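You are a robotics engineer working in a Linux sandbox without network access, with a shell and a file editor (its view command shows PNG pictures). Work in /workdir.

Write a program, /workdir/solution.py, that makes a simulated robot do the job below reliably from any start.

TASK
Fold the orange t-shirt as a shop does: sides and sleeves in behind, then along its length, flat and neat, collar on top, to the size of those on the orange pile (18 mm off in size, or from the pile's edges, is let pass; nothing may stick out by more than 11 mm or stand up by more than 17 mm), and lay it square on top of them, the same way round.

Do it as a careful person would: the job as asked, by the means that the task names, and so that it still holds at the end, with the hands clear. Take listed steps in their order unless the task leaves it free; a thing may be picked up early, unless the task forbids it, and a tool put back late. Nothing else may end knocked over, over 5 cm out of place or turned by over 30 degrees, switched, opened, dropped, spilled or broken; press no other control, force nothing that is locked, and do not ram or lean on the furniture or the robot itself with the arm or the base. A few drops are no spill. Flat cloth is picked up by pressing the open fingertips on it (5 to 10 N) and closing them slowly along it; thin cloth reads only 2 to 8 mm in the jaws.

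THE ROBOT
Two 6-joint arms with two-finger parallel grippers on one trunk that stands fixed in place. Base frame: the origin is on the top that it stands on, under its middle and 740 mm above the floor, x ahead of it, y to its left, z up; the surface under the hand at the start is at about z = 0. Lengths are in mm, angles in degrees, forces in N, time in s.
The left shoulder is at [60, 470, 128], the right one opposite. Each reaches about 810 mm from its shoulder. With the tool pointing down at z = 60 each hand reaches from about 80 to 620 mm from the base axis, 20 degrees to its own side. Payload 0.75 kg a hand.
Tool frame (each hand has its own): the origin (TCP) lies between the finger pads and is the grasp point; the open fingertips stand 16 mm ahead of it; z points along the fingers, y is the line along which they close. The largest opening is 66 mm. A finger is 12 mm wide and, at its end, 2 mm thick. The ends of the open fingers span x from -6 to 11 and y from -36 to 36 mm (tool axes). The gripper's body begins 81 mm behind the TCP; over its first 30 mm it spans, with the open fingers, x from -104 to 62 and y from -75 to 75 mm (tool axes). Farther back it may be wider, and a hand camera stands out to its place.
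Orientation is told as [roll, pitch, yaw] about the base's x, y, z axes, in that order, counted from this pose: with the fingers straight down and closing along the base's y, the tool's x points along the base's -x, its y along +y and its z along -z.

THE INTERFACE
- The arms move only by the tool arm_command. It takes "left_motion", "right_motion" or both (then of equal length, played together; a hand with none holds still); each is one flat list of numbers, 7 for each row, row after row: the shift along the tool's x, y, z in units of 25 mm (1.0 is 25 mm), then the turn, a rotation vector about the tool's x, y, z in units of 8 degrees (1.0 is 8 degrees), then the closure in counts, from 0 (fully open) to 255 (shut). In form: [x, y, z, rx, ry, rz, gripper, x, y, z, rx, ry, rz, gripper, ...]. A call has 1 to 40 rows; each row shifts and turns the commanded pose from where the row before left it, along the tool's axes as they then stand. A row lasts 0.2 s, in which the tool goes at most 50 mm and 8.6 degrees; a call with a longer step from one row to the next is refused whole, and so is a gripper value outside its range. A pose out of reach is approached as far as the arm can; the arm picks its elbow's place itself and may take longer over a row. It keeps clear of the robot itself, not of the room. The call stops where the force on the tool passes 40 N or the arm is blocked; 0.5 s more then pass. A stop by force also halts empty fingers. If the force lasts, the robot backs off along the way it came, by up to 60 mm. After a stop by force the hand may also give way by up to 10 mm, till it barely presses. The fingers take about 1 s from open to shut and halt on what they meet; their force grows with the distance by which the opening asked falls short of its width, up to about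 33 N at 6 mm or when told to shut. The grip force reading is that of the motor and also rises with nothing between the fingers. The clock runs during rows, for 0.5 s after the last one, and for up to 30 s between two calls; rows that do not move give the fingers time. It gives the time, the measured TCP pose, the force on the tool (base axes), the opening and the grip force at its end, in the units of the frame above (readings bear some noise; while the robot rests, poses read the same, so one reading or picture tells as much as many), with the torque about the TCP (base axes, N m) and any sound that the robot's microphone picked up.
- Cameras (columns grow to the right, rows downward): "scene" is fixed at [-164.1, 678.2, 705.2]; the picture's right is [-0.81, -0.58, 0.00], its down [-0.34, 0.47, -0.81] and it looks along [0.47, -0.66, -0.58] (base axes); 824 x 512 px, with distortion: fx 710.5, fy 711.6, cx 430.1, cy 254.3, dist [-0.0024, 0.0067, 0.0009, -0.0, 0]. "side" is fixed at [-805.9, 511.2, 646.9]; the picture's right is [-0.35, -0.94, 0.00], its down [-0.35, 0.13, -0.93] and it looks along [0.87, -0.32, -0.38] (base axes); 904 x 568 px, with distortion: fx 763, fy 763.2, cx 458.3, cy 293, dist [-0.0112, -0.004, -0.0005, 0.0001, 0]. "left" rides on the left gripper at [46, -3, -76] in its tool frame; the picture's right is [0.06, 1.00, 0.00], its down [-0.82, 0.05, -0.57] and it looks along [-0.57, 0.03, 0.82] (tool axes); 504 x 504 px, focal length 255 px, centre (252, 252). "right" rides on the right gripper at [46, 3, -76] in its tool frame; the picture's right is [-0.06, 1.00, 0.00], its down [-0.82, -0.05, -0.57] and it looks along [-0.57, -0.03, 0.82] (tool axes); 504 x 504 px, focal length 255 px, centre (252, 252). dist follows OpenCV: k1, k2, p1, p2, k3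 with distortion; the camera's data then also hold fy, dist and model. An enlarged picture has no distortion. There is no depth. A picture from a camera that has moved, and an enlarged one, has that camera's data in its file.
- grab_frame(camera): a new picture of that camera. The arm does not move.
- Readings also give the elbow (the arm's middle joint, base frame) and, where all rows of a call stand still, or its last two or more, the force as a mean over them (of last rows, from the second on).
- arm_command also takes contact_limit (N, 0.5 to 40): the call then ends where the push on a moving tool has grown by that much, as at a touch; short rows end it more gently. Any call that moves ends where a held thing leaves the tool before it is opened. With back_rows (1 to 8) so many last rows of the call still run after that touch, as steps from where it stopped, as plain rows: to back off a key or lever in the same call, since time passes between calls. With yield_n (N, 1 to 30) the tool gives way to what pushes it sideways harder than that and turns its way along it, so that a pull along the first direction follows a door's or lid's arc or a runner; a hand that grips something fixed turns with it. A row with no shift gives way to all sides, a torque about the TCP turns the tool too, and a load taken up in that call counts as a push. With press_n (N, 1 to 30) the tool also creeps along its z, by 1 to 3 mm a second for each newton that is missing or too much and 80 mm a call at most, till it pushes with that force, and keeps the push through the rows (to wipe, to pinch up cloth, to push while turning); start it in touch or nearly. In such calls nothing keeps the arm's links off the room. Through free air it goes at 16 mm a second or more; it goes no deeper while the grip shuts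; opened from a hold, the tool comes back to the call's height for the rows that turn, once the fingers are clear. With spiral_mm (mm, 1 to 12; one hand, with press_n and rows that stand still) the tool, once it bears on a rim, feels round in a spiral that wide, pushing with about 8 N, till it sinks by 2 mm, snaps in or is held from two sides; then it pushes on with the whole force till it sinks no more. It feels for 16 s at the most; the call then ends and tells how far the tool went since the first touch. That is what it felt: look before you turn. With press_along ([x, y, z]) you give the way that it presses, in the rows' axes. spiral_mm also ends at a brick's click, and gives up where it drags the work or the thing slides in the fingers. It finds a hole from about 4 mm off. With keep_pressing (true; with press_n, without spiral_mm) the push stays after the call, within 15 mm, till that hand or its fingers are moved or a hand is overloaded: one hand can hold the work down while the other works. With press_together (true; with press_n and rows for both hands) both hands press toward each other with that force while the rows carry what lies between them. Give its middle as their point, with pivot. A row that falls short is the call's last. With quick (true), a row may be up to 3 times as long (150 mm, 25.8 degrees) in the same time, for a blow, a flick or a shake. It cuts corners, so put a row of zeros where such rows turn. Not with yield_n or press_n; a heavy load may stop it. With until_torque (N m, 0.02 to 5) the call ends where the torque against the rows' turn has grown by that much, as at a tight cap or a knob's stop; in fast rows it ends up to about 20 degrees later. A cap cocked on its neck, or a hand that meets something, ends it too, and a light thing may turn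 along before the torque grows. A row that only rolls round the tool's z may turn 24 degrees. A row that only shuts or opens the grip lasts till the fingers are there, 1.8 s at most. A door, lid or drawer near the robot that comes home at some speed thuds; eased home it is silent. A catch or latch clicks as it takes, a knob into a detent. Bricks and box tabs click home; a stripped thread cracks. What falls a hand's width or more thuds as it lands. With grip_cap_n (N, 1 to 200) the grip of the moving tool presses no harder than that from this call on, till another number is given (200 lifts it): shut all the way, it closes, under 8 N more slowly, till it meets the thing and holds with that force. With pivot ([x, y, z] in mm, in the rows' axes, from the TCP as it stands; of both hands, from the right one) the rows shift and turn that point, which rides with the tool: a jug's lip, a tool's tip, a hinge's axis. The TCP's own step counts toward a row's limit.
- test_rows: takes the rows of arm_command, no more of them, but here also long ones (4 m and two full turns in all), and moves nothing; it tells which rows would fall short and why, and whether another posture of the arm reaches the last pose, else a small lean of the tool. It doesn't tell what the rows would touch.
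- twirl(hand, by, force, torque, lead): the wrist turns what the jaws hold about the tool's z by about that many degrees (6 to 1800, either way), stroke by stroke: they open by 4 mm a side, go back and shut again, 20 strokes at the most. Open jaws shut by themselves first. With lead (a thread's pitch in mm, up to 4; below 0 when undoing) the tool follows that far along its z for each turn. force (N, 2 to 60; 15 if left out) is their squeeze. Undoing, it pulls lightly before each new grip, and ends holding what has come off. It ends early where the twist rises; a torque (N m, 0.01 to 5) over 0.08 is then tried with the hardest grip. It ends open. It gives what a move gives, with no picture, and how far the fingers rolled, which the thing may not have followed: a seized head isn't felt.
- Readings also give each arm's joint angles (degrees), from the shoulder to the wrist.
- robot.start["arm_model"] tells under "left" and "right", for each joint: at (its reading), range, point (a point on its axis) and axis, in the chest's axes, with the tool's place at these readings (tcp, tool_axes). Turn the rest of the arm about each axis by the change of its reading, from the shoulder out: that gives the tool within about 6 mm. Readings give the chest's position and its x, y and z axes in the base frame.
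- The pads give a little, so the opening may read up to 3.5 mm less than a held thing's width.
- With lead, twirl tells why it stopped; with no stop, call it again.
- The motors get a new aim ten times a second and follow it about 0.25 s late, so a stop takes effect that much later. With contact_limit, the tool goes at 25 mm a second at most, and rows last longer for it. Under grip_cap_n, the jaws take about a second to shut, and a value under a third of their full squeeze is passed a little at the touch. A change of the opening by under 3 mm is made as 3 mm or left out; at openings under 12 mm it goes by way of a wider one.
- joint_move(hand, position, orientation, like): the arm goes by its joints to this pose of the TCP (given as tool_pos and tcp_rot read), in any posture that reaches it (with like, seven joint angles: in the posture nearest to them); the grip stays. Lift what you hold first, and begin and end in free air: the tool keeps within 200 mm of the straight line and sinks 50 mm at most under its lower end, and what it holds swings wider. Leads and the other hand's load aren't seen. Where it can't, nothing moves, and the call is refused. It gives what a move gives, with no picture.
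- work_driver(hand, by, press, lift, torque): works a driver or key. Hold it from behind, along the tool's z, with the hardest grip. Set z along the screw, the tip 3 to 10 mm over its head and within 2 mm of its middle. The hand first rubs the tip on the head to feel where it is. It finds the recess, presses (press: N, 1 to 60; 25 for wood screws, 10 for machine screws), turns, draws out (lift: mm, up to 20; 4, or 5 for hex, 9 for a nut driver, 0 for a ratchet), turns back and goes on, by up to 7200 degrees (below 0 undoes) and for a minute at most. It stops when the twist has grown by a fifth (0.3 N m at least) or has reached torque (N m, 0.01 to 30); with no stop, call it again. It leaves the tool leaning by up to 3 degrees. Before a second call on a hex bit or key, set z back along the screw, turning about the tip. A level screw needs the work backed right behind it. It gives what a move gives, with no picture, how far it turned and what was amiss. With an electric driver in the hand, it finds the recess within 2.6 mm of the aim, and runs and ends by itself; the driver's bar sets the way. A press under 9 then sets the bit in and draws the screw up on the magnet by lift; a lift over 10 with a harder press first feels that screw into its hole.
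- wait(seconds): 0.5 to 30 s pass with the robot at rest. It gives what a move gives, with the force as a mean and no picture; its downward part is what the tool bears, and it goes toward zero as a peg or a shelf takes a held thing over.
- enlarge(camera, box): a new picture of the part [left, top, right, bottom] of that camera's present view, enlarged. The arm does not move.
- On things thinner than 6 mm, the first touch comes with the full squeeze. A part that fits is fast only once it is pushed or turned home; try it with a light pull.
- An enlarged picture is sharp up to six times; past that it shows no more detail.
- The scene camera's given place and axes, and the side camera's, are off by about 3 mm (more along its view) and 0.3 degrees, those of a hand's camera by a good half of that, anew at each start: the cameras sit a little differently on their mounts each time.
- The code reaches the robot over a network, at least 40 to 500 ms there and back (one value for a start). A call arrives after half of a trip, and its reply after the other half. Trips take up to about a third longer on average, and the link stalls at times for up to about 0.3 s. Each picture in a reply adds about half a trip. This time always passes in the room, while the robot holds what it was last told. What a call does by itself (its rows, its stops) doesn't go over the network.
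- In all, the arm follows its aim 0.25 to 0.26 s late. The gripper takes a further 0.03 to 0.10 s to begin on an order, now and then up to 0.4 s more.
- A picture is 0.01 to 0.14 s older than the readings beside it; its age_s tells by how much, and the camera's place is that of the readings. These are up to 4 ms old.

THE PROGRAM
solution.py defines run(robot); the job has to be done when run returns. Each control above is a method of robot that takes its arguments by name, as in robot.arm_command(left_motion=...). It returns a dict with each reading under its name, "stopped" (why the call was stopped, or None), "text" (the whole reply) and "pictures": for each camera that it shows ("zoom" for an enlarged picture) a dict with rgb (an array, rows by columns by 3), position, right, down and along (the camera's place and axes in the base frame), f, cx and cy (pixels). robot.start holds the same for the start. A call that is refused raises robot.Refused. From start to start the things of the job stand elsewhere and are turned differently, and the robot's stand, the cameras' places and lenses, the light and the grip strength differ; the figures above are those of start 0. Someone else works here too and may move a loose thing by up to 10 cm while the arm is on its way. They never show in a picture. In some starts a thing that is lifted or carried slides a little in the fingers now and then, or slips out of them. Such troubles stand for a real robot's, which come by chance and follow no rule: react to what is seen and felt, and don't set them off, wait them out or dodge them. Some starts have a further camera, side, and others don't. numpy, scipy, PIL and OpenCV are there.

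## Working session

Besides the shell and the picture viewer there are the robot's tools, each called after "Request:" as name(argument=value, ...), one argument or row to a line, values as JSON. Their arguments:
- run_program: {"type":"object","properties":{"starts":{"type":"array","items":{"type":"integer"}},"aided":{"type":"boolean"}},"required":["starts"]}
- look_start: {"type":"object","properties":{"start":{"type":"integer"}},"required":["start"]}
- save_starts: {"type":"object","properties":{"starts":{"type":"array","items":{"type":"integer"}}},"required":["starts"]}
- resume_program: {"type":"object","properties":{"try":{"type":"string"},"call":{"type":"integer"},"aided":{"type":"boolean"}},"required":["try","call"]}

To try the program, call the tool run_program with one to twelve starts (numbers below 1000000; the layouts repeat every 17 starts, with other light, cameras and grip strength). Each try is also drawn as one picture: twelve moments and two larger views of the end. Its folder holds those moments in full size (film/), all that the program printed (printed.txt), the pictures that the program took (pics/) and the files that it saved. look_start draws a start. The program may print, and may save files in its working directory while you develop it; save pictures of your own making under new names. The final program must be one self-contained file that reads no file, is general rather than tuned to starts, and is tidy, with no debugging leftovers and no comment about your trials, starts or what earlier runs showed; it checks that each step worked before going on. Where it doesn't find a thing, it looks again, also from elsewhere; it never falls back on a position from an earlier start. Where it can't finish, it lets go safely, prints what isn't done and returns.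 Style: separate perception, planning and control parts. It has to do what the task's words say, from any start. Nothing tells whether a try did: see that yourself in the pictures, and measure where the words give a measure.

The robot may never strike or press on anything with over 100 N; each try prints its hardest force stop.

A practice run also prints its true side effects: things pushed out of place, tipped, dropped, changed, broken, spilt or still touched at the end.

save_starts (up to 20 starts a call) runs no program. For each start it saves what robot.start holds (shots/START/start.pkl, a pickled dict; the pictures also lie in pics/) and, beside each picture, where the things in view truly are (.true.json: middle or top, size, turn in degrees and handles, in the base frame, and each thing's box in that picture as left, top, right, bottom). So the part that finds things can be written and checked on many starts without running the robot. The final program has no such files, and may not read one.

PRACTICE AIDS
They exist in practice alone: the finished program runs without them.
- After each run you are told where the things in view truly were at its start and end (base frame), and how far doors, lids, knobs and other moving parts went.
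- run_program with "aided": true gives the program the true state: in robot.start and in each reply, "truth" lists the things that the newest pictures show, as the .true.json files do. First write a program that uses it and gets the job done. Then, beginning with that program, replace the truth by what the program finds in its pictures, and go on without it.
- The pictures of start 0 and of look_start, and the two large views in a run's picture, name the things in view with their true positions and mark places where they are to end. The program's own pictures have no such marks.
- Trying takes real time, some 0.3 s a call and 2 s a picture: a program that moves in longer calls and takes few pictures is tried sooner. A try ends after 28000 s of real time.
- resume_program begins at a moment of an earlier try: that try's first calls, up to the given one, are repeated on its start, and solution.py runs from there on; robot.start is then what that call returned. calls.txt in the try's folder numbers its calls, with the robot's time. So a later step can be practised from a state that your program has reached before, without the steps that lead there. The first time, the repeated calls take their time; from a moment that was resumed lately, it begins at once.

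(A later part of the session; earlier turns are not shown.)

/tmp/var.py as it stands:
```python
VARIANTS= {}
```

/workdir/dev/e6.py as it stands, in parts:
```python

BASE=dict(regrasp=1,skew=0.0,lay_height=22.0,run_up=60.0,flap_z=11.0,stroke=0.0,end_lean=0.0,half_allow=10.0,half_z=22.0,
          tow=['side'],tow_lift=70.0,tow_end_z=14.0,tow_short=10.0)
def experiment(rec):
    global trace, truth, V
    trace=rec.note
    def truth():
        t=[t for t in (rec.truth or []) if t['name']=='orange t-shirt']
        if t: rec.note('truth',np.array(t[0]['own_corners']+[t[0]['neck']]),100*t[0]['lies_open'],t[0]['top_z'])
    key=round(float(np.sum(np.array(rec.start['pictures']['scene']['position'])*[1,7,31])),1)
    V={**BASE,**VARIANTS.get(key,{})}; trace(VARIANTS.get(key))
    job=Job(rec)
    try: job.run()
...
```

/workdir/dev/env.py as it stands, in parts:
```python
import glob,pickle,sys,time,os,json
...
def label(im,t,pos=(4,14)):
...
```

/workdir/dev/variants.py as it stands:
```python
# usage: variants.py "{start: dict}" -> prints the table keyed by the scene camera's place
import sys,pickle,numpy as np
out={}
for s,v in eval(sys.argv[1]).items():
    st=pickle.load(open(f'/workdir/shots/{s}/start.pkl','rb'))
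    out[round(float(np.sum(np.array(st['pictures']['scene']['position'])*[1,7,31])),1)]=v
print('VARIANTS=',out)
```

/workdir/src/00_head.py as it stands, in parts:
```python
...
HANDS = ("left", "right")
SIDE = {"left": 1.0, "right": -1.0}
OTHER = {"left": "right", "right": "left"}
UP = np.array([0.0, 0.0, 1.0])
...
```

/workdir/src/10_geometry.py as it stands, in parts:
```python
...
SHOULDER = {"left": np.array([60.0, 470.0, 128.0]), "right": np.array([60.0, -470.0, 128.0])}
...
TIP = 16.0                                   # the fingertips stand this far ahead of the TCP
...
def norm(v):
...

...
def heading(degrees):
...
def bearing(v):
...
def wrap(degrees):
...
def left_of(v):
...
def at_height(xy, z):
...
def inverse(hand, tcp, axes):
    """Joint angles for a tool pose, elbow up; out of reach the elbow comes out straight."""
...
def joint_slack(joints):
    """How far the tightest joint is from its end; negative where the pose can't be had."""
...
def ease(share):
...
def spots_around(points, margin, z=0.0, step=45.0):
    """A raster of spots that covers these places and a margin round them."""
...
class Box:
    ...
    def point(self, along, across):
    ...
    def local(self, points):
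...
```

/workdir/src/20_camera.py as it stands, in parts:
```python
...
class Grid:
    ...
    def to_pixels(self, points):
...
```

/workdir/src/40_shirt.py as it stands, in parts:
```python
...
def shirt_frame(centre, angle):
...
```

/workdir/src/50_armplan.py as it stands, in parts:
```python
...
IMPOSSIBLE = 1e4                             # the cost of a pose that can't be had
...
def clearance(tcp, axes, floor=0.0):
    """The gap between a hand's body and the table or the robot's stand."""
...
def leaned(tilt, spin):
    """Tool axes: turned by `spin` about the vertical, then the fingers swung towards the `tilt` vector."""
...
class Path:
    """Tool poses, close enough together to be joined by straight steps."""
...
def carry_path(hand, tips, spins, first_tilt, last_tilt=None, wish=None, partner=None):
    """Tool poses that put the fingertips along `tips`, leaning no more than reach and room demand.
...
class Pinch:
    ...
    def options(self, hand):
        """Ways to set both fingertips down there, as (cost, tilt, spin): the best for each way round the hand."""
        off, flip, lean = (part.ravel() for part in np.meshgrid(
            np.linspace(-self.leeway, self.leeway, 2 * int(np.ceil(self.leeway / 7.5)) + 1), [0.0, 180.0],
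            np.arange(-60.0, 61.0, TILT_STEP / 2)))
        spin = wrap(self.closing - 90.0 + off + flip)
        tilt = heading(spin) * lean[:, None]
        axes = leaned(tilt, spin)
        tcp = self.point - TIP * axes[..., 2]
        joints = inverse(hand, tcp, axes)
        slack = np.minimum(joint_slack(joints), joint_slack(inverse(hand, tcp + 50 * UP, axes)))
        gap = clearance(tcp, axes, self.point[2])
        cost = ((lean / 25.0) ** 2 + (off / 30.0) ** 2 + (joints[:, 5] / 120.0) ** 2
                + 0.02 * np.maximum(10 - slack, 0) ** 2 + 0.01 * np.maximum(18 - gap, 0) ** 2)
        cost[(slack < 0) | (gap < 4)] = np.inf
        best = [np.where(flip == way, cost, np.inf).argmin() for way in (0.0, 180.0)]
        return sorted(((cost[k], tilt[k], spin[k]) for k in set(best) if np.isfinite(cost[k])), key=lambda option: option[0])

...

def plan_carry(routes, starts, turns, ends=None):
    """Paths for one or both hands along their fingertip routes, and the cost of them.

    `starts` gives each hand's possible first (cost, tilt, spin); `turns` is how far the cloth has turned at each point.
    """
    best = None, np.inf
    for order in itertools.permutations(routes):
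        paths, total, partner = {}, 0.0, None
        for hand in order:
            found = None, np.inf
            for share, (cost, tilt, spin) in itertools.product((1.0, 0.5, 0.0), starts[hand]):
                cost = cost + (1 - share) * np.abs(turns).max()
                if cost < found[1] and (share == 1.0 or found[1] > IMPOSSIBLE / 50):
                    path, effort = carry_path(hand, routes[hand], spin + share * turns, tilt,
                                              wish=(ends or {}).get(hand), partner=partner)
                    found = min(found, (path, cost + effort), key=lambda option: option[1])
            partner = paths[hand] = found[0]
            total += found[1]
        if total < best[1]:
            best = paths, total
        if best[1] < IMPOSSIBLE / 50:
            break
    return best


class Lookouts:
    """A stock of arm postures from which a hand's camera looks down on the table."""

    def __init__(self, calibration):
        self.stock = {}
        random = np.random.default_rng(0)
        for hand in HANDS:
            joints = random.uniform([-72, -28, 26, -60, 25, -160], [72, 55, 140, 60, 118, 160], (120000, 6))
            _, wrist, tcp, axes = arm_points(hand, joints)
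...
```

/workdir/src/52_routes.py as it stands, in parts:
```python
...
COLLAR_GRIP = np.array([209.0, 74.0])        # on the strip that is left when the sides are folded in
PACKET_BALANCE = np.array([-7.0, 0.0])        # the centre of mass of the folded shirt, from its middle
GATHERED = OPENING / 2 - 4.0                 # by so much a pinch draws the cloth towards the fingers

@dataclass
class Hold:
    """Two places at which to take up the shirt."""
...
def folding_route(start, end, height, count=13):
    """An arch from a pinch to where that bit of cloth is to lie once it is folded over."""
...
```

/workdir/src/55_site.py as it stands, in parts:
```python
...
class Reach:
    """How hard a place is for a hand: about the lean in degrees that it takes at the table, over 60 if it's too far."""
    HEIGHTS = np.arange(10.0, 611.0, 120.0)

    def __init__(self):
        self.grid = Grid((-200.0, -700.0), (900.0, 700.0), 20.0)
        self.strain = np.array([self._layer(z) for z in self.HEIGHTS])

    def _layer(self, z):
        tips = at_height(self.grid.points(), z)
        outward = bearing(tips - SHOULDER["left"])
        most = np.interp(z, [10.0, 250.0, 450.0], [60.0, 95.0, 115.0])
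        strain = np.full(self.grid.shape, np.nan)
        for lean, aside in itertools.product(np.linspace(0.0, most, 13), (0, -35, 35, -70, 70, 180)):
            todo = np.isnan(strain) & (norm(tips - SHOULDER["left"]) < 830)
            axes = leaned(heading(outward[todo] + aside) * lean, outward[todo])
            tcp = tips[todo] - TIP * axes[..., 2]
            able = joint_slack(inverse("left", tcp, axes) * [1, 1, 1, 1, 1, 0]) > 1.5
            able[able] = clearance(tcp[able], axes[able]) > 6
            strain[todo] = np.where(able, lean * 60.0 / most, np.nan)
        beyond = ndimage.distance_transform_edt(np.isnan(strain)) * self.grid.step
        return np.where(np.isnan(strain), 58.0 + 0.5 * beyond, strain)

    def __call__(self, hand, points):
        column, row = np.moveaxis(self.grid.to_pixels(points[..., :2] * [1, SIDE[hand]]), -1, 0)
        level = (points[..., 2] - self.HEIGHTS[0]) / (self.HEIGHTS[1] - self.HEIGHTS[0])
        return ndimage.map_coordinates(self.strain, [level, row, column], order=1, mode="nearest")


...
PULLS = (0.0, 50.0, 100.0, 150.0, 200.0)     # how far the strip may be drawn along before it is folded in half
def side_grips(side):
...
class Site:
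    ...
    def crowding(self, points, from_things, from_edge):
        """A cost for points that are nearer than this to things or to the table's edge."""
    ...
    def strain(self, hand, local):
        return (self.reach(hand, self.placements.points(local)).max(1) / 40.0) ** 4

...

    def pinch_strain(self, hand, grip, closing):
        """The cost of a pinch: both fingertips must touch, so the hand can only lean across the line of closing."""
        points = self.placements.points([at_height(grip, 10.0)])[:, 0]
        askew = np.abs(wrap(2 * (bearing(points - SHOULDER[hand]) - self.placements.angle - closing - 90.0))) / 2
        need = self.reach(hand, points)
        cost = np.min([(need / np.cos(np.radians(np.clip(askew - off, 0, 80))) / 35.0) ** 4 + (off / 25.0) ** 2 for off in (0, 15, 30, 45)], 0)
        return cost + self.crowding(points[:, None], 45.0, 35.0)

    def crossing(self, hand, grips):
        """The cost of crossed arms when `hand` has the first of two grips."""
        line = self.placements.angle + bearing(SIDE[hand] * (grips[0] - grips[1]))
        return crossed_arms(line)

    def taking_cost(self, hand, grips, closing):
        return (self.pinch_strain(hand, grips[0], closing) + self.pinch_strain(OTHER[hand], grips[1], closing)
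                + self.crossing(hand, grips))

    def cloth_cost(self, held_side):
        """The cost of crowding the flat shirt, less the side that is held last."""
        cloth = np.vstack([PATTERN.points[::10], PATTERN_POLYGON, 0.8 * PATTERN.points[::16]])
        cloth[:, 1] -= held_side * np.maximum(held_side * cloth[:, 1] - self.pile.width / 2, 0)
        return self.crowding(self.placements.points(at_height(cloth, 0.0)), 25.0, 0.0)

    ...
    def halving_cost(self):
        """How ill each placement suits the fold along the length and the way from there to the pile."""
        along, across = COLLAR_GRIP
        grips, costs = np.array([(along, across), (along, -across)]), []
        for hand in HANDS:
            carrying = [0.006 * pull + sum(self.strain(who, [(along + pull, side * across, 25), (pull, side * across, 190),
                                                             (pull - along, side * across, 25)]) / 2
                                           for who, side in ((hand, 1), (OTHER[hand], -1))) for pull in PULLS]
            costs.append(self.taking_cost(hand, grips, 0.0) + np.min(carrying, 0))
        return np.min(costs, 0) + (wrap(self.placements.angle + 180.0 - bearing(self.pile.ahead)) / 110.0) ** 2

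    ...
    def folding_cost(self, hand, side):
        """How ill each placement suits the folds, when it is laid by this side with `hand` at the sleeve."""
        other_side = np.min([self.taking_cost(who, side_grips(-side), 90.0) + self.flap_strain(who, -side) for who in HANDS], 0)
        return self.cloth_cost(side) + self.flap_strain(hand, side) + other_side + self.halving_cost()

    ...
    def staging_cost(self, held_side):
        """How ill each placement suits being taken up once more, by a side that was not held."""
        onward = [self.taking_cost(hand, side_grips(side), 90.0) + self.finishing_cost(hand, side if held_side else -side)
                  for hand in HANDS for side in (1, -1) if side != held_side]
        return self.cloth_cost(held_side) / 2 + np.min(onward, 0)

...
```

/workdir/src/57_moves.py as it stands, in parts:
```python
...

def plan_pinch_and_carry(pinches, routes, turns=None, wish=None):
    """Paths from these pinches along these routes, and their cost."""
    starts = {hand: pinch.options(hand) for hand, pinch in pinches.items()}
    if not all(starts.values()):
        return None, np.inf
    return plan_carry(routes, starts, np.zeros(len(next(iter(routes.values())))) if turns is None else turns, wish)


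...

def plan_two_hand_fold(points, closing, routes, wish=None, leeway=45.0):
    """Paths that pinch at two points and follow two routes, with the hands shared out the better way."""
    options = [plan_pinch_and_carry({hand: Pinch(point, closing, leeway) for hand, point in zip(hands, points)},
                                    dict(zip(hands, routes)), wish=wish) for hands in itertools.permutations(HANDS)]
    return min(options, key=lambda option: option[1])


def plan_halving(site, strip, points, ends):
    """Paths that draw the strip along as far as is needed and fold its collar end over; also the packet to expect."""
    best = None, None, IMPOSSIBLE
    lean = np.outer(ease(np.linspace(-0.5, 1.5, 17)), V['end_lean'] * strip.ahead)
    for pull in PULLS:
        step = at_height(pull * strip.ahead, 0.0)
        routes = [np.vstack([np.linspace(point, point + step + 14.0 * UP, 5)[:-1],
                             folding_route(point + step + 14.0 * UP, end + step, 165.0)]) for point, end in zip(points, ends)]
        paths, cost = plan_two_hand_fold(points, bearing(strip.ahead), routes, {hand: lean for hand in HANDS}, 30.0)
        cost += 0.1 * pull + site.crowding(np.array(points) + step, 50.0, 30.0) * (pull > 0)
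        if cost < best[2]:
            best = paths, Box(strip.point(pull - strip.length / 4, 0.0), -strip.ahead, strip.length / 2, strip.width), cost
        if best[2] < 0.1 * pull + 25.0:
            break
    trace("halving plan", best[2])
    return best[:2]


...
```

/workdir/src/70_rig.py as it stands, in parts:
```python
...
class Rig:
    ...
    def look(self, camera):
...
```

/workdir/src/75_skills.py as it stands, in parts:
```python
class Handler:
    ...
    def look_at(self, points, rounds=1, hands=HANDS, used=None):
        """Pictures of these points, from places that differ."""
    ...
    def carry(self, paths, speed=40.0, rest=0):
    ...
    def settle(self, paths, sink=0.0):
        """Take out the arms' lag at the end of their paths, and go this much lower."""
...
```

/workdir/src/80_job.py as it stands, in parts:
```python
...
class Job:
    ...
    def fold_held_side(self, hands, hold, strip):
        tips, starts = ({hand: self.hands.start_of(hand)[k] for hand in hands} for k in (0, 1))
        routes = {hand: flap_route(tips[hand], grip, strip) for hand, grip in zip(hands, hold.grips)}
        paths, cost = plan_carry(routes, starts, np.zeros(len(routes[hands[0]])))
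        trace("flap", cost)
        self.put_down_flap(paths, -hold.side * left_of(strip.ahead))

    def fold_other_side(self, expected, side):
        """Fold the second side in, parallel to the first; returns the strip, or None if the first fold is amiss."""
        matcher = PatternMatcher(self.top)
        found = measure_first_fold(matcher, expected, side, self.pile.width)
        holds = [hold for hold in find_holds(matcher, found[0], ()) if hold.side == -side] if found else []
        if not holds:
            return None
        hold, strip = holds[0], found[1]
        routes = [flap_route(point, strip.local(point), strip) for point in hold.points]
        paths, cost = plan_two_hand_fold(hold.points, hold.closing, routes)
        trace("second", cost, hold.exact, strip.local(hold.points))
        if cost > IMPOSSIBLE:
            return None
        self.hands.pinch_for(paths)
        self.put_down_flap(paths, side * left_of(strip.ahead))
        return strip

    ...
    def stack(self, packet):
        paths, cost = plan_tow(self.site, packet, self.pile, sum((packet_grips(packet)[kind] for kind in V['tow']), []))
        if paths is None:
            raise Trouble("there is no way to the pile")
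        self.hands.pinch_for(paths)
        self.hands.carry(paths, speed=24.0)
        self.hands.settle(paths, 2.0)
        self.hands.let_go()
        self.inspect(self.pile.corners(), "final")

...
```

```bash
cd /workdir && python3 - <<'EOF'
def sub(path,a,b,n=1):
    s=open(path).read(); assert a in s,(path,a); open(path,'w').write(s.replace(a,b,n))
sub('src/50_armplan.py','''@dataclass
class Pinch:''','''def pinch_cost(hand, point, spin, lean):
    """The cost of pinching so. Both fingertips must touch, so the hand can only lean across the line of closing."""
    axes = leaned(heading(spin) * lean[..., None], spin)
    tcp = point - TIP * axes[..., 2]
    joints = inverse(hand, tcp, axes)
    slack = np.minimum(joint_slack(joints), joint_slack(inverse(hand, tcp + 50 * UP, axes)))
    gap = np.zeros(slack.shape)
    gap[slack > 0] = clearance(tcp[slack > 0], np.broadcast_to(axes, tcp.shape + (3,))[slack > 0], np.min(point[..., 2]))
    cost = ((lean / 25.0) ** 2 + (joints[..., 5] / 120.0) ** 2
            + 0.02 * np.maximum(10 - slack, 0) ** 2 + 0.01 * np.maximum(18 - gap, 0) ** 2)
    return np.where(gap < 4, np.inf, cost)


@dataclass
class Pinch:''')
s=open('src/50_armplan.py').read()
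a=s.index("        tilt = heading(spin) * lean[:, None]\n"); b=s.index("        best = [np.where(flip == way")
s=s[:a]+'''        tilt = heading(spin) * lean[:, None]
        cost = pinch_cost(hand, self.point, spin, lean) + (off / 30.0) ** 2
'''+s[b:]
a=s.index("def plan_carry("); b=s.index("class Lookouts")
s=s[:a]+'''def plan_carry(routes, starts, turns=0.0, wish=None, flip=None):
    """Paths for one or both hands along their fingertip routes, and the cost of them.

    `starts` gives each hand's possible first (cost, tilt, spin); `turns` is how far the cloth has turned at each point.
    Cloth that is folded over towards the bearing `flip` is mirrored, and the hand turns with it.
    """
    best = None, np.inf
    for order in itertools.permutations(routes):
        paths, total, partner = {}, 0.0, None
        for hand in order:
            found = None, np.inf
            for share, (cost, tilt, spin) in itertools.product((1.0, 0.5, 0.0), starts[hand]):
                if flip is not None:
                    progress = (routes[hand] - routes[hand].max(0) * [0, 0, 1])[:, :2] @ heading(flip)
                    turns = -wrap(2 * (spin + 90.0 - flip)) * ease((progress - progress.min()) / np.ptp(progress))
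                    turns[:progress.argmin()] = 0.0
                cost = cost + (1 - share) * np.abs(turns).max()
                if cost < found[1] and (share == 1.0 or found[1] > IMPOSSIBLE / 50):
                    path, effort = carry_path(hand, routes[hand], spin + share * turns, tilt, wish=wish, partner=partner)
                    found = min(found, (path, cost + effort), key=lambda option: option[1])
            partner = paths[hand] = found[0]
            total += found[1]
        if total < best[1]:
            best = paths, total
        if best[1] < IMPOSSIBLE / 50:
            break
    return best


'''+s[b:]
s=s.replace("progress = (routes[hand] - routes[hand].max(0) * [0, 0, 1])[:, :2] @ heading(flip)","progress = routes[hand][:, :2] @ heading(flip)")
open('src/50_armplan.py','w').write(s)

sub('src/55_site.py','''        self.strain = np.array([self._layer(z) for z in self.HEIGHTS])
''','''        self.strain = np.array([self._layer(z) for z in self.HEIGHTS])
        self.pinching = np.array([self._pinch_layer(closing) for closing in np.arange(0.0, 180.0, self.CLOSING_STEP)])

    def _pinch_layer(self, closing):
        lean, spin = (part.ravel() for part in np.meshgrid(np.arange(-52.5, 53.0, 7.5), [closing - 90.0, closing + 90.0]))
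        points, cost = at_height(self.grid.points(), 0.0), np.full(self.grid.shape, np.inf)
        near = (norm(points - SHOULDER["left"]) < 800) & (points[..., 0] > 0)
        cost[near] = pinch_cost("left", points[near][:, None], spin, lean).min(1)
        return np.minimum(cost, 25.0 + 0.3 * ndimage.distance_transform_edt(np.isinf(cost)) * self.grid.step)

    def pinch(self, hand, points, closing, leeway):
        """The cost of pinches at these points that close along these bearings, give or take `leeway`."""
        column, row = np.moveaxis(self.grid.to_pixels(points[..., :2] * [1, SIDE[hand]]), -1, 0)
        costs = []
        for off in np.arange(-leeway, leeway + 1.0, self.CLOSING_STEP):
            layer = np.round(SIDE[hand] * (closing + off) / self.CLOSING_STEP) % len(self.pinching)
            costs.append(ndimage.map_coordinates(self.pinching, [layer, row, column], order=1, mode="nearest") + (off / 30.0) ** 2)
        return np.min(costs, 0)
''')
sub('src/55_site.py','''    HEIGHTS = np.arange(10.0, 611.0, 120.0)
''','''    HEIGHTS = np.arange(10.0, 611.0, 120.0)
    CLOSING_STEP = 15.0
''')
s=open('src/55_site.py').read()
a=s.index("    def pinch_strain("); b=s.index("    def crossing(")
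s=s[:a]+'''    def pinch_strain(self, hand, grip, closing, leeway):
        points = self.placements.points([at_height(grip, 0.0)])
        return self.reach.pinch(hand, points[:, 0], self.placements.angle + closing, leeway) + self.crowding(points, 45.0, 35.0)

'''+s[b:]
s=s.replace('''    def taking_cost(self, hand, grips, closing):
        return (self.pinch_strain(hand, grips[0], closing) + self.pinch_strain(OTHER[hand], grips[1], closing)
                + self.crossing(hand, grips))''','''    def taking_cost(self, hand, grips, closings, leeway=45.0):
        return self.crossing(hand, grips) + sum(self.pinch_strain(who, grip, closing, leeway)
                                                for who, grip, closing in zip((hand, OTHER[hand]), grips, closings))''')
s=s.replace("self.taking_cost(hand, grips, 0.0) + np.min(carrying, 0)","self.taking_cost(hand, grips, COLLAR_CLOSINGS, 30.0) + np.min(carrying, 0)")
s=s.replace("side_grips(-side), 90.0)","side_grips(-side), (90.0, 90.0))").replace("side_grips(side), 90.0)","side_grips(side), (90.0, 90.0))")
s=s.replace('''        return (self.reach(hand, self.placements.points(local)).max(1) / 40.0) ** 4''','''        need = self.reach(hand, self.placements.points(local)).max(1)
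        return (need / 40.0) ** 4 + (np.maximum(need - 52.0, 0) / 3.0) ** 2''')
open('src/55_site.py','w').write(s)
sub('src/52_routes.py','PACKET_BALANCE =','COLLAR_CLOSINGS = (15.0, -15.0)              # the fingers close a little outward there, across the shoulders\' edges\nPACKET_BALANCE =')
s=open('src/57_moves.py').read()
s=s.replace('''def plan_pinch_and_carry(pinches, routes, turns=None, wish=None):''','''def plan_pinch_and_carry(pinches, routes, turns=0.0, wish=None, flip=None):''')
s=s.replace('''    return plan_carry(routes, starts, np.zeros(len(next(iter(routes.values())))) if turns is None else turns, wish)''','''    return plan_carry(routes, starts, turns, wish, flip)''')
s=s.replace('''def plan_two_hand_fold(points, closing, routes, wish=None, leeway=45.0):
    """Paths that pinch at two points and follow two routes, with the hands shared out the better way."""
    options = [plan_pinch_and_carry({hand: Pinch(point, closing, leeway) for hand, point in zip(hands, points)},
                                    dict(zip(hands, routes)), wish=wish) for hands in itertools.permutations(HANDS)]
''','''def plan_two_hand_fold(pinches, routes, way, wish=None):
    """Paths that fold cloth over along `way` from two pinches, with the hands shared out the better way."""
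    options = [plan_pinch_and_carry(dict(zip(hands, pinches)), dict(zip(hands, routes)), wish=wish, flip=bearing(way))
               for hands in itertools.permutations(HANDS)]
''')
s=s.replace('''        paths, cost = plan_two_hand_fold(points, bearing(strip.ahead), routes, {hand: lean for hand in HANDS}, 30.0)
''','''        paths, cost = plan_two_hand_fold(pinches, routes, -strip.ahead, lean)
''').replace('''    for pull in PULLS:
        step''','''    pinches = [Pinch(point, bearing(strip.ahead) + closing, 30.0) for point, closing in zip(points, COLLAR_CLOSINGS)]
    for pull in PULLS:
        step''').replace('trace("halving plan", best[2])','trace("halving plan", best[2], best[1] and strip.local(best[1].centre)[0] + strip.length / 4)')
open('src/57_moves.py','w').write(s)
sub('src/80_job.py',"plan_two_hand_fold(hold.points, hold.closing, routes)","plan_two_hand_fold([Pinch(point, hold.closing) for point in hold.points], routes, side * left_of(strip.ahead))")
sub('src/80_job.py',"plan_carry(routes, starts, np.zeros(len(routes[hands[0]])))","plan_carry(routes, starts, flip=bearing(-hold.side * left_of(strip.ahead)))")
EOF
dev/build.sh dev/rec.py /tmp/var.py dev/e6.py; python3 - <<'EOF'
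exec(open('/workdir/dev/env.py').read())
t=time.time(); Reach(); print(time.time()-t)
EOF
export SKIP=draw,tail,first,ends,strip,packet,None,shake,parts; (python3 dev/dry6.py 41 43 44 49 58 60 61 66 75 77 78 83 > /tmp/o1.txt); grep -v '^$' /tmp/o1.txt | grep -v "^real" | tr '\n' ' ' | sed 's/start/\n/g' | sed 's/\[\[[^]]*\], \[[^]]*\]\]//g; s/# //g' | cut -c1-420
```

```text
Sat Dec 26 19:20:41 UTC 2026
3.2714216709136963

 41 lay plan 60.0 59.7 lay -1 right False  [242.0, -48.0] -75.0 lay plan 60.0 27.2 lay 1 right True  [418.0, -16.0] -127.5 flap 5.9 second 5.6 True  halving plan 22.5 50.0 tow plan left [-7.0, -84.5] 44.5 31.6 -259.6 [525.9, -15.4, 3.0] [380.1, 482.2, 52.0] 
 43 lay plan 60.0 60.0 lay -1 right False  [242.0, -48.0] -75.0 lay plan 60.0 31.9 lay 1 right True  [482.0, 112.0] -120.0 flap 5.8 second 5.9 True  halving plan 33.8 200.0 tow plan right [-7.0, -84.3] 26.1 6.3 -37.2 [513.7, -2.0, 3.0] [345.6, -507.1, 52.0] 
 44 lay plan 60.0 50.9 lay 0 right False  [290.0, -128.0] 180.0 lay plan 60.0 26.2 lay -1 left True  [418.0, -48.0] 112.5 flap 1.1 second 6.6 True  halving plan 26.6 100.0 tow plan left [-7.0, -84.0] 7.8 5.0 -121.3 [346.1, -94.4, 3.0] [337.5, 504.0, 52.0] 
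 49 lay plan 60.0 60.3 lay -1 right False  [242.0, -32.0] -75.0 lay plan 60.0 32.1 lay 1 right True  [482.0, 112.0] -120.0 flap 5.8 second 5.9 True  halving plan 41.8 200.0 tow plan right [-7.0, -84.3] 46.2 6.2 -39.2 [513.7, -2.0, 3.0] [324.1, -481.9, 52.0] 
 58 lay plan 60.0 52.3 lay 0 right False  [290.0, -128.0] 180.0 lay plan 60.0 26.2 lay -1 left True  [418.0, -48.0] 112.5 flap 1.1 second 6.6 True  halving plan 30.5 100.0 tow plan left [-7.0, -84.0] 28.5 9.1 -139.3 [346.1, -94.4, 3.0] [379.8, 481.8, 52.0] 
 60 gave up there is no way to the pile lay plan 30.0 67.2 lay 0 right False  [402.0, 176.0] 142.5 lay plan 60.0 55.3 lay 1 left True  [194.0, -48.0] 67.5 flap 17.2 second 2.4 True  halving plan 33.1 50.0 gave up there is no way to the pile 
 61 lay plan 60.0 60.3 lay -1 right False  [242.0, -48.0] -75.0 lay plan 60.0 21.2 lay 1 right True  [418.0, -16.0] -120.0 flap 3.1 second 5.4 True  halving plan 22.6 50.0 tow plan left [-7.0, -83.4] 31.5 16.0 -249.1 [523.9, 0.3, 3.0] [337.4, 503.4, 52.0] 
 66 lay plan 30.0 66.2 lay 0 right False  [402.0, 176.0] 142.5 lay plan 60.0 45.4 lay 1 right True  [482.0, 112.0] -120.0 flap 5.8 second 5.9 True  halving plan 41.8 200.0 tow plan right [-7.0, -84.3] 46.2 6.2 -39.2 [513.7, -2.0, 3.0] [324.1, -481.9, 52.0] 
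 75 lay plan 60.0 62.0 lay -1 right False  [242.0, -48.0] -75.0 lay plan 60.0 27.2 lay 1 right True  [418.0, -16.0] -127.5 flap 5.9 second 5.6 True  halving plan 22.5 50.0 tow plan left [-7.0, -84.5] 44.5 31.6 -259.6 [525.9, -15.4, 3.0] [380.1, 482.2, 52.0] 
 77 lay plan 60.0 60.0 lay -1 right False  [242.0, -48.0] -75.0 lay plan 60.0 31.9 lay 1 right True  [482.0, 112.0] -120.0 flap 5.8 second 5.9 True  halving plan 33.8 200.0 tow plan right [-7.0, -84.3] 26.1 6.3 -37.2 [513.7, -2.0, 3.0] [345.6, -507.1, 52.0] 
 78 lay plan 60.0 51.2 lay 0 right False  [290.0, -128.0] 180.0 lay plan 60.0 26.2 lay -1 left True  [418.0, -48.0] 112.5 flap 1.1 second 6.6 True  halving plan 26.6 100.0 tow plan left [-7.0, -84.0] 7.8 5.0 -121.3 [346.1, -94.4, 3.0] [337.5, 504.0, 52.0] 
 83 lay plan 60.0 60.3 lay -1 right False  [242.0, -32.0] -75.0 lay plan 60.0 32.1 lay 1 right True  [482.0, 112.0] -120.0 flap 5.8 second 5.9 True  halving plan 41.8 200.0 tow plan right [-7.0, -84.3] 46.2 6.2 -39.2 [513.7, -2.0, 3.0] [324.1, -481.9, 52.0] 
```

View /tmp/a.png

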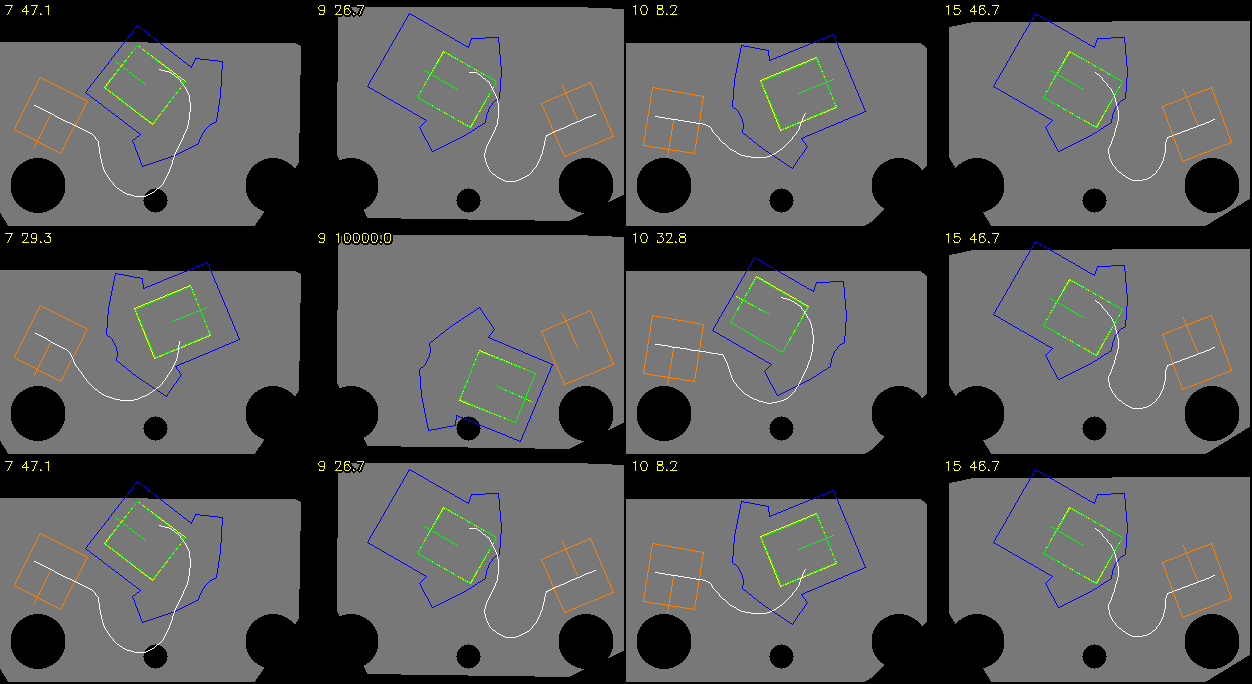

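```bash
cd /workdir && python3 - <<'EOF'
def sub(path,a,b,n=1):
    s=open(path).read(); assert a in s,(path,a); open(path,'w').write(s.replace(a,b,n))
sub('src/55_site.py',"return self.crowding(self.placements.points(at_height(cloth, 0.0)), 25.0, 0.0)","return 2.5 * self.crowding(self.placements.points(at_height(cloth, 0.0)), 18.0, -5.0)")
sub('src/80_job.py','''        self.hands.carry(paths, speed=24.0)
        self.hands.settle(paths, 2.0)''','''        (hand, path), = paths.items()
        k = max(int((path.tcp[:, 2] > 50).argmax()) - 1, 2)
        self.hands.carry({hand: Path(path.tcp[:k + 1], path.axes[:k + 1])}, speed=24.0)
        self.hands.look_at(spots_around([path.tcp[k]], 250.0), hands=[OTHER[hand]]); self.rig.look(hand); self.rig.look('scene'); trace("inspect mid 2"); truth()
        self.hands.carry({hand: Path(path.tcp[k:], path.axes[k:])}, speed=24.0)
        self.hands.settle(paths, 2.0)''')
EOF
python3 dev/variants.py "{s:dict(tow=['side','corner','end','front','collar']) for s in range(17)}" > /tmp/var.py; dev/build.sh dev/rec.py /tmp/var.py dev/e6.py
export SKIP="draw,tail,first,ends,strip,packet,None,shake,parts,{,lay plan,flap,second,insp"; (python3 dev/dry6.py 0 1 2 3 4 5 6 8 11 12 13 14 > /tmp/o1.txt); grep -v '^$' /tmp/o1.txt | grep -v "^real" | tr '\n' ' ' | sed 's/start/\n/g' | sed 's/\[\[[^]]*\], \[[^]]*\]\]//g; s/# //g' | cut -c1-420
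```

```text
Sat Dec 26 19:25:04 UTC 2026

 0 lay 1 left False  [242.0, 144.0] 75.0 lay -1 left True  [418.0, -32.0] 112.5 halving plan 26.6 100.0 tow plan right [-98.5, -84.0] 20.2 5.3 44.7 [311.3, 6.2, 3.0] [0.9, -251.5, 52.0] 
 1 lay 0 right False  [290.0, 0.0] 150.0 lay -1 left True  [306.0, -112.0] 67.5 halving plan 31.6 0.0 tow plan left [-7.0, -84.0] 10.5 11.0 -98.7 [184.4, -186.6, 3.0] [568.1, 295.8, 52.0] 
 2 lay 1 left False  [274.0, 192.0] 67.5 lay -1 left True  [434.0, -32.0] 112.5 halving plan 26.8 100.0 tow plan right [-98.5, 0.0] 27.0 8.4 93.7 [405.1, 38.1, 3.0] [63.4, -248.8, 52.0] 
 3 lay 0 right False  [274.0, 112.0] 165.0 lay 1 left True  [194.0, -64.0] 67.5 halving plan 35.9 50.0 tow plan left [-7.0, -84.1] 17.9 15.6 -94.7 [91.4, -92.7, 3.0] [538.9, 421.8, 52.0] 
 4 lay 1 left False  [226.0, 0.0] 75.0 lay -1 left True  [306.0, -112.0] 67.5 halving plan 31.6 0.0 tow plan left [-98.5, 84.0] 132.3 10.0 234.3 [374.7, -165.8, 3.0] [398.8, 232.7, 52.0] 
 5 lay -1 left False  [450.0, -64.0] 97.5 lay 1 left True  [322.0, -128.0] 97.5 halving plan 50.6 100.0 tow plan left [-7.0, -84.2] 13.0 6.3 -85.5 [240.1, -155.0, 3.0] [264.4, 343.0, 52.0] 
 6 lay 1 left False  [242.0, 48.0] 75.0 lay -1 left True  [306.0, -112.0] 67.5 halving plan 31.6 0.0 tow plan left [-7.0, -84.0] 7.5 11.6 -91.7 [184.4, -186.6, 3.0] [540.5, 459.8, 52.0] 
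 8 lay 0 right False  [290.0, -144.0] 180.0 lay -1 left True  [466.0, -64.0] 120.0 halving plan 70.2 150.0 tow plan left [-7.0, -83.4] 14.6 15.8 -106.9 [375.2, -75.6, 3.0] [214.3, 341.1, 52.0] 
 11 lay -1 right False  [290.0, 160.0] -90.0 lay 1 right True  [450.0, -48.0] -127.5 halving plan 21.1 50.0 tow plan left [83.8, 0.0] 31.7 19.2 109.4 [546.0, 76.1, 3.0] [233.8, 257.8, 52.0] 
 12 gave up not halved lay 1 left False  [242.0, 32.0] 75.0 lay -1 left True  [386.0, 48.0] 127.5 halving plan 10000.0 None trouble the collar end is out of reach halving plan 10000.0 None trouble the collar end is out of reach gave up not halved 
 13 lay -1 right False  [338.0, 144.0] -97.5 lay 1 right True  [466.0, 128.0] -112.5 halving plan 81.9 200.0 tow plan right [-98.8, 0.0] 21.4 2.1 -71.5 [399.2, -34.3, 3.0] [90.5, -205.8, 52.0] 
 14   hands touch   hands touch   hands touch   hands touch lay 1 right False  [354.0, 80.0] -75.0 lay -1 right True  [194.0, 64.0] -67.5 halving plan 35.9 50.0 tow plan left [76.3, -71.7] 20.1 4.1 1.3 [201.8, 229.6, 3.0] [544.6, 512.3, 52.0] 
```

View /tmp/a.png

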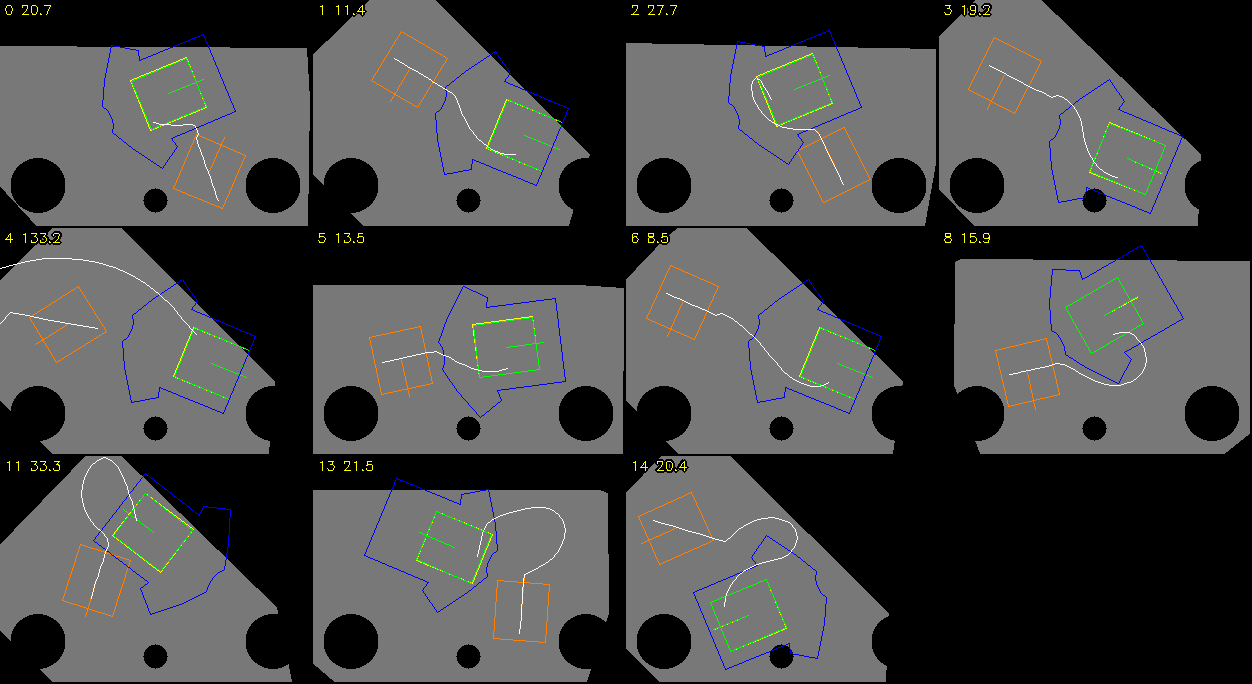

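```bash
cd /workdir && sed -i 's/np.minimum(cost, 25.0 + 0.3 \* ndimage/np.minimum(cost, 60.0 + 0.3 * ndimage/' src/55_site.py && python3 dev/variants.py "{s:dict(tow=['side']) for s in range(17)}" > /tmp/var.py; dev/build.sh dev/rec.py /tmp/var.py dev/e6.py
export SKIP="draw,tail,first,ends,strip,packet,None,shake,{,lay plan,flap,second,insp"; (python3 dev/dry6.py 4 12 14 > /tmp/o1.txt); grep -v '^$' /tmp/o1.txt | grep -v "^real" | sed 's/\[\[[^]]*\], \[[^]]*\]\]//g; s/# //g' | cut -c1-320
```

```text
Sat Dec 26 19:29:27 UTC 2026
start 4
gave up there is no way to the pile
parts [] set()
parts ["('half', 1)", 'collar'] False (42, 1, False, 'l', False) (49, 0, True, 'r', False) (50, 1, False, 'r', False) (66, 0, True, 'l', False)
lay 1 left False  [226.0, 0.0] 75.0
parts ["('half', -1)", "('half', 1)", 'collar', 'hem'] False (19, -1, True, 'l', True) (25, 1, True, 'l', True) (27, -1, True, 'l', False) (46, 1, True, 'l', False) (47, 0, True, 'l', Falslay -1 left True  [306.0, -112.0] 67.5
halving plan 31.6 0.0
gave up there is no way to the pile
start 12
gave up not halved
parts [] set()
parts ["('half', 1)", 'collar'] False (36, 1, False, 'l', False) (45, 0, True, 'r', False) (45, 1, False, 'r', False)
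lay 1 left False  [242.0, 32.0] 75.0
parts ["('half', -1)", "('half', 1)", 'collar', 'hem'] False (17, -1, True, 'l', True) (22, 1, True, 'l', True) (23, -1, True, 'l', False) (41, 1, True, 'l', False) (47, -1, True, 'r', Trulay -1 left True  [386.0, 48.0] 127.5
halving plan 10000.0 None
trouble the collar end is out of reach
halving plan 10000.0 None
trouble the collar end is out of reach
gave up not halved
start 14
  hands touch
  hands touch
  hands touch
  hands touch
parts [] set()
parts ["('half', 1)", 'collar'] False (56, 1, False, 'r', False) (57, 1, False, 'l', False)
lay 1 right False  [354.0, 80.0] -75.0
parts ["('half', -1)", "('half', 1)", 'collar', 'hem'] False (11, -1, True, 'r', True) (23, 1, True, 'r', True) (24, -1, True, 'r', False) (38, 1, True, 'r', False) (44, 0, True, 'l', Falslay -1 right True  [194.0, 64.0] -67.5
halving plan 35.9 50.0
tow plan left [-7.0, -83.7] 33.7 0.0 1.3 [245.0, 157.3, 3.0] [583.2, 446.6, 52.0]
```

```bash
cd /workdir && cat > /tmp/t2.py <<'EOF'
exec(open('/workdir/dev/env.py').read())
trace=print; V=dict(end_lean=0.0)
strip=shirt_frame(np.array([386.,48]),127.5); strip.width=210
points=[at_height(strip.point(209,s*74),0.) for s in (1,-1)]; ends=[at_height(strip.point(-199,s*74),22.) for s in (1,-1)]
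pinches=[Pinch(p,127.5+c,30.) for p,c in zip(points,COLLAR_CLOSINGS)]
print(points,ends)
for hands in itertools.permutations(HANDS):
    print(hands,[[(round(o[0],1),o[1],round(o[2])) for o in p.options(h)] for h,p in zip(hands,pinches)])
for pull in PULLS:
    step = at_height(pull * strip.ahead, 0.0)
    routes = [np.vstack([np.linspace(point, point + step + 14.0 * UP, 5)[:-1], folding_route(point + step + 14.0 * UP, end + step, 165.0)]) for point, end in zip(points, ends)]
    print(pull,np.round([plan_pinch_and_carry(dict(zip(hands,pinches)),dict(zip(hands,routes)),flip=-52.5)[1] for hands in itertools.permutations(HANDS)]),np.round([plan_pinch_and_carry({h:p},{h:r},flip=-52.5)[1] for h in HANDS for p,r in zip(pinches,routes)]))
EOF
python3 /tmp/t2.py | cut -c1-400
```

```text
[array([200.1, 168.8,   0. ]), array([317.5, 258.9,   0. ])] [array([ 448.4, -154.9,   22. ]), array([565.9, -64.8,  22. ])]
('left', 'right') [[(np.float64(0.3), array([-0., -0.]), -128), (np.float64(0.8), array([-5.3, -5.3]), 45)], []]
('right', 'left') [[], [(np.float64(0.2), array([-3.5, -1.4]), 22), (np.float64(0.8), array([6.5, 3.7]), -150)]]
0.0 [inf inf] [ 4.  4. inf inf]
50.0 [inf inf] [ 2.  2. inf inf]
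100.0 [inf inf] [ 1.  1. inf inf]
150.0 [inf inf] [ 1.  0. inf inf]
200.0 [inf inf] [ 1.  0. inf inf]
```

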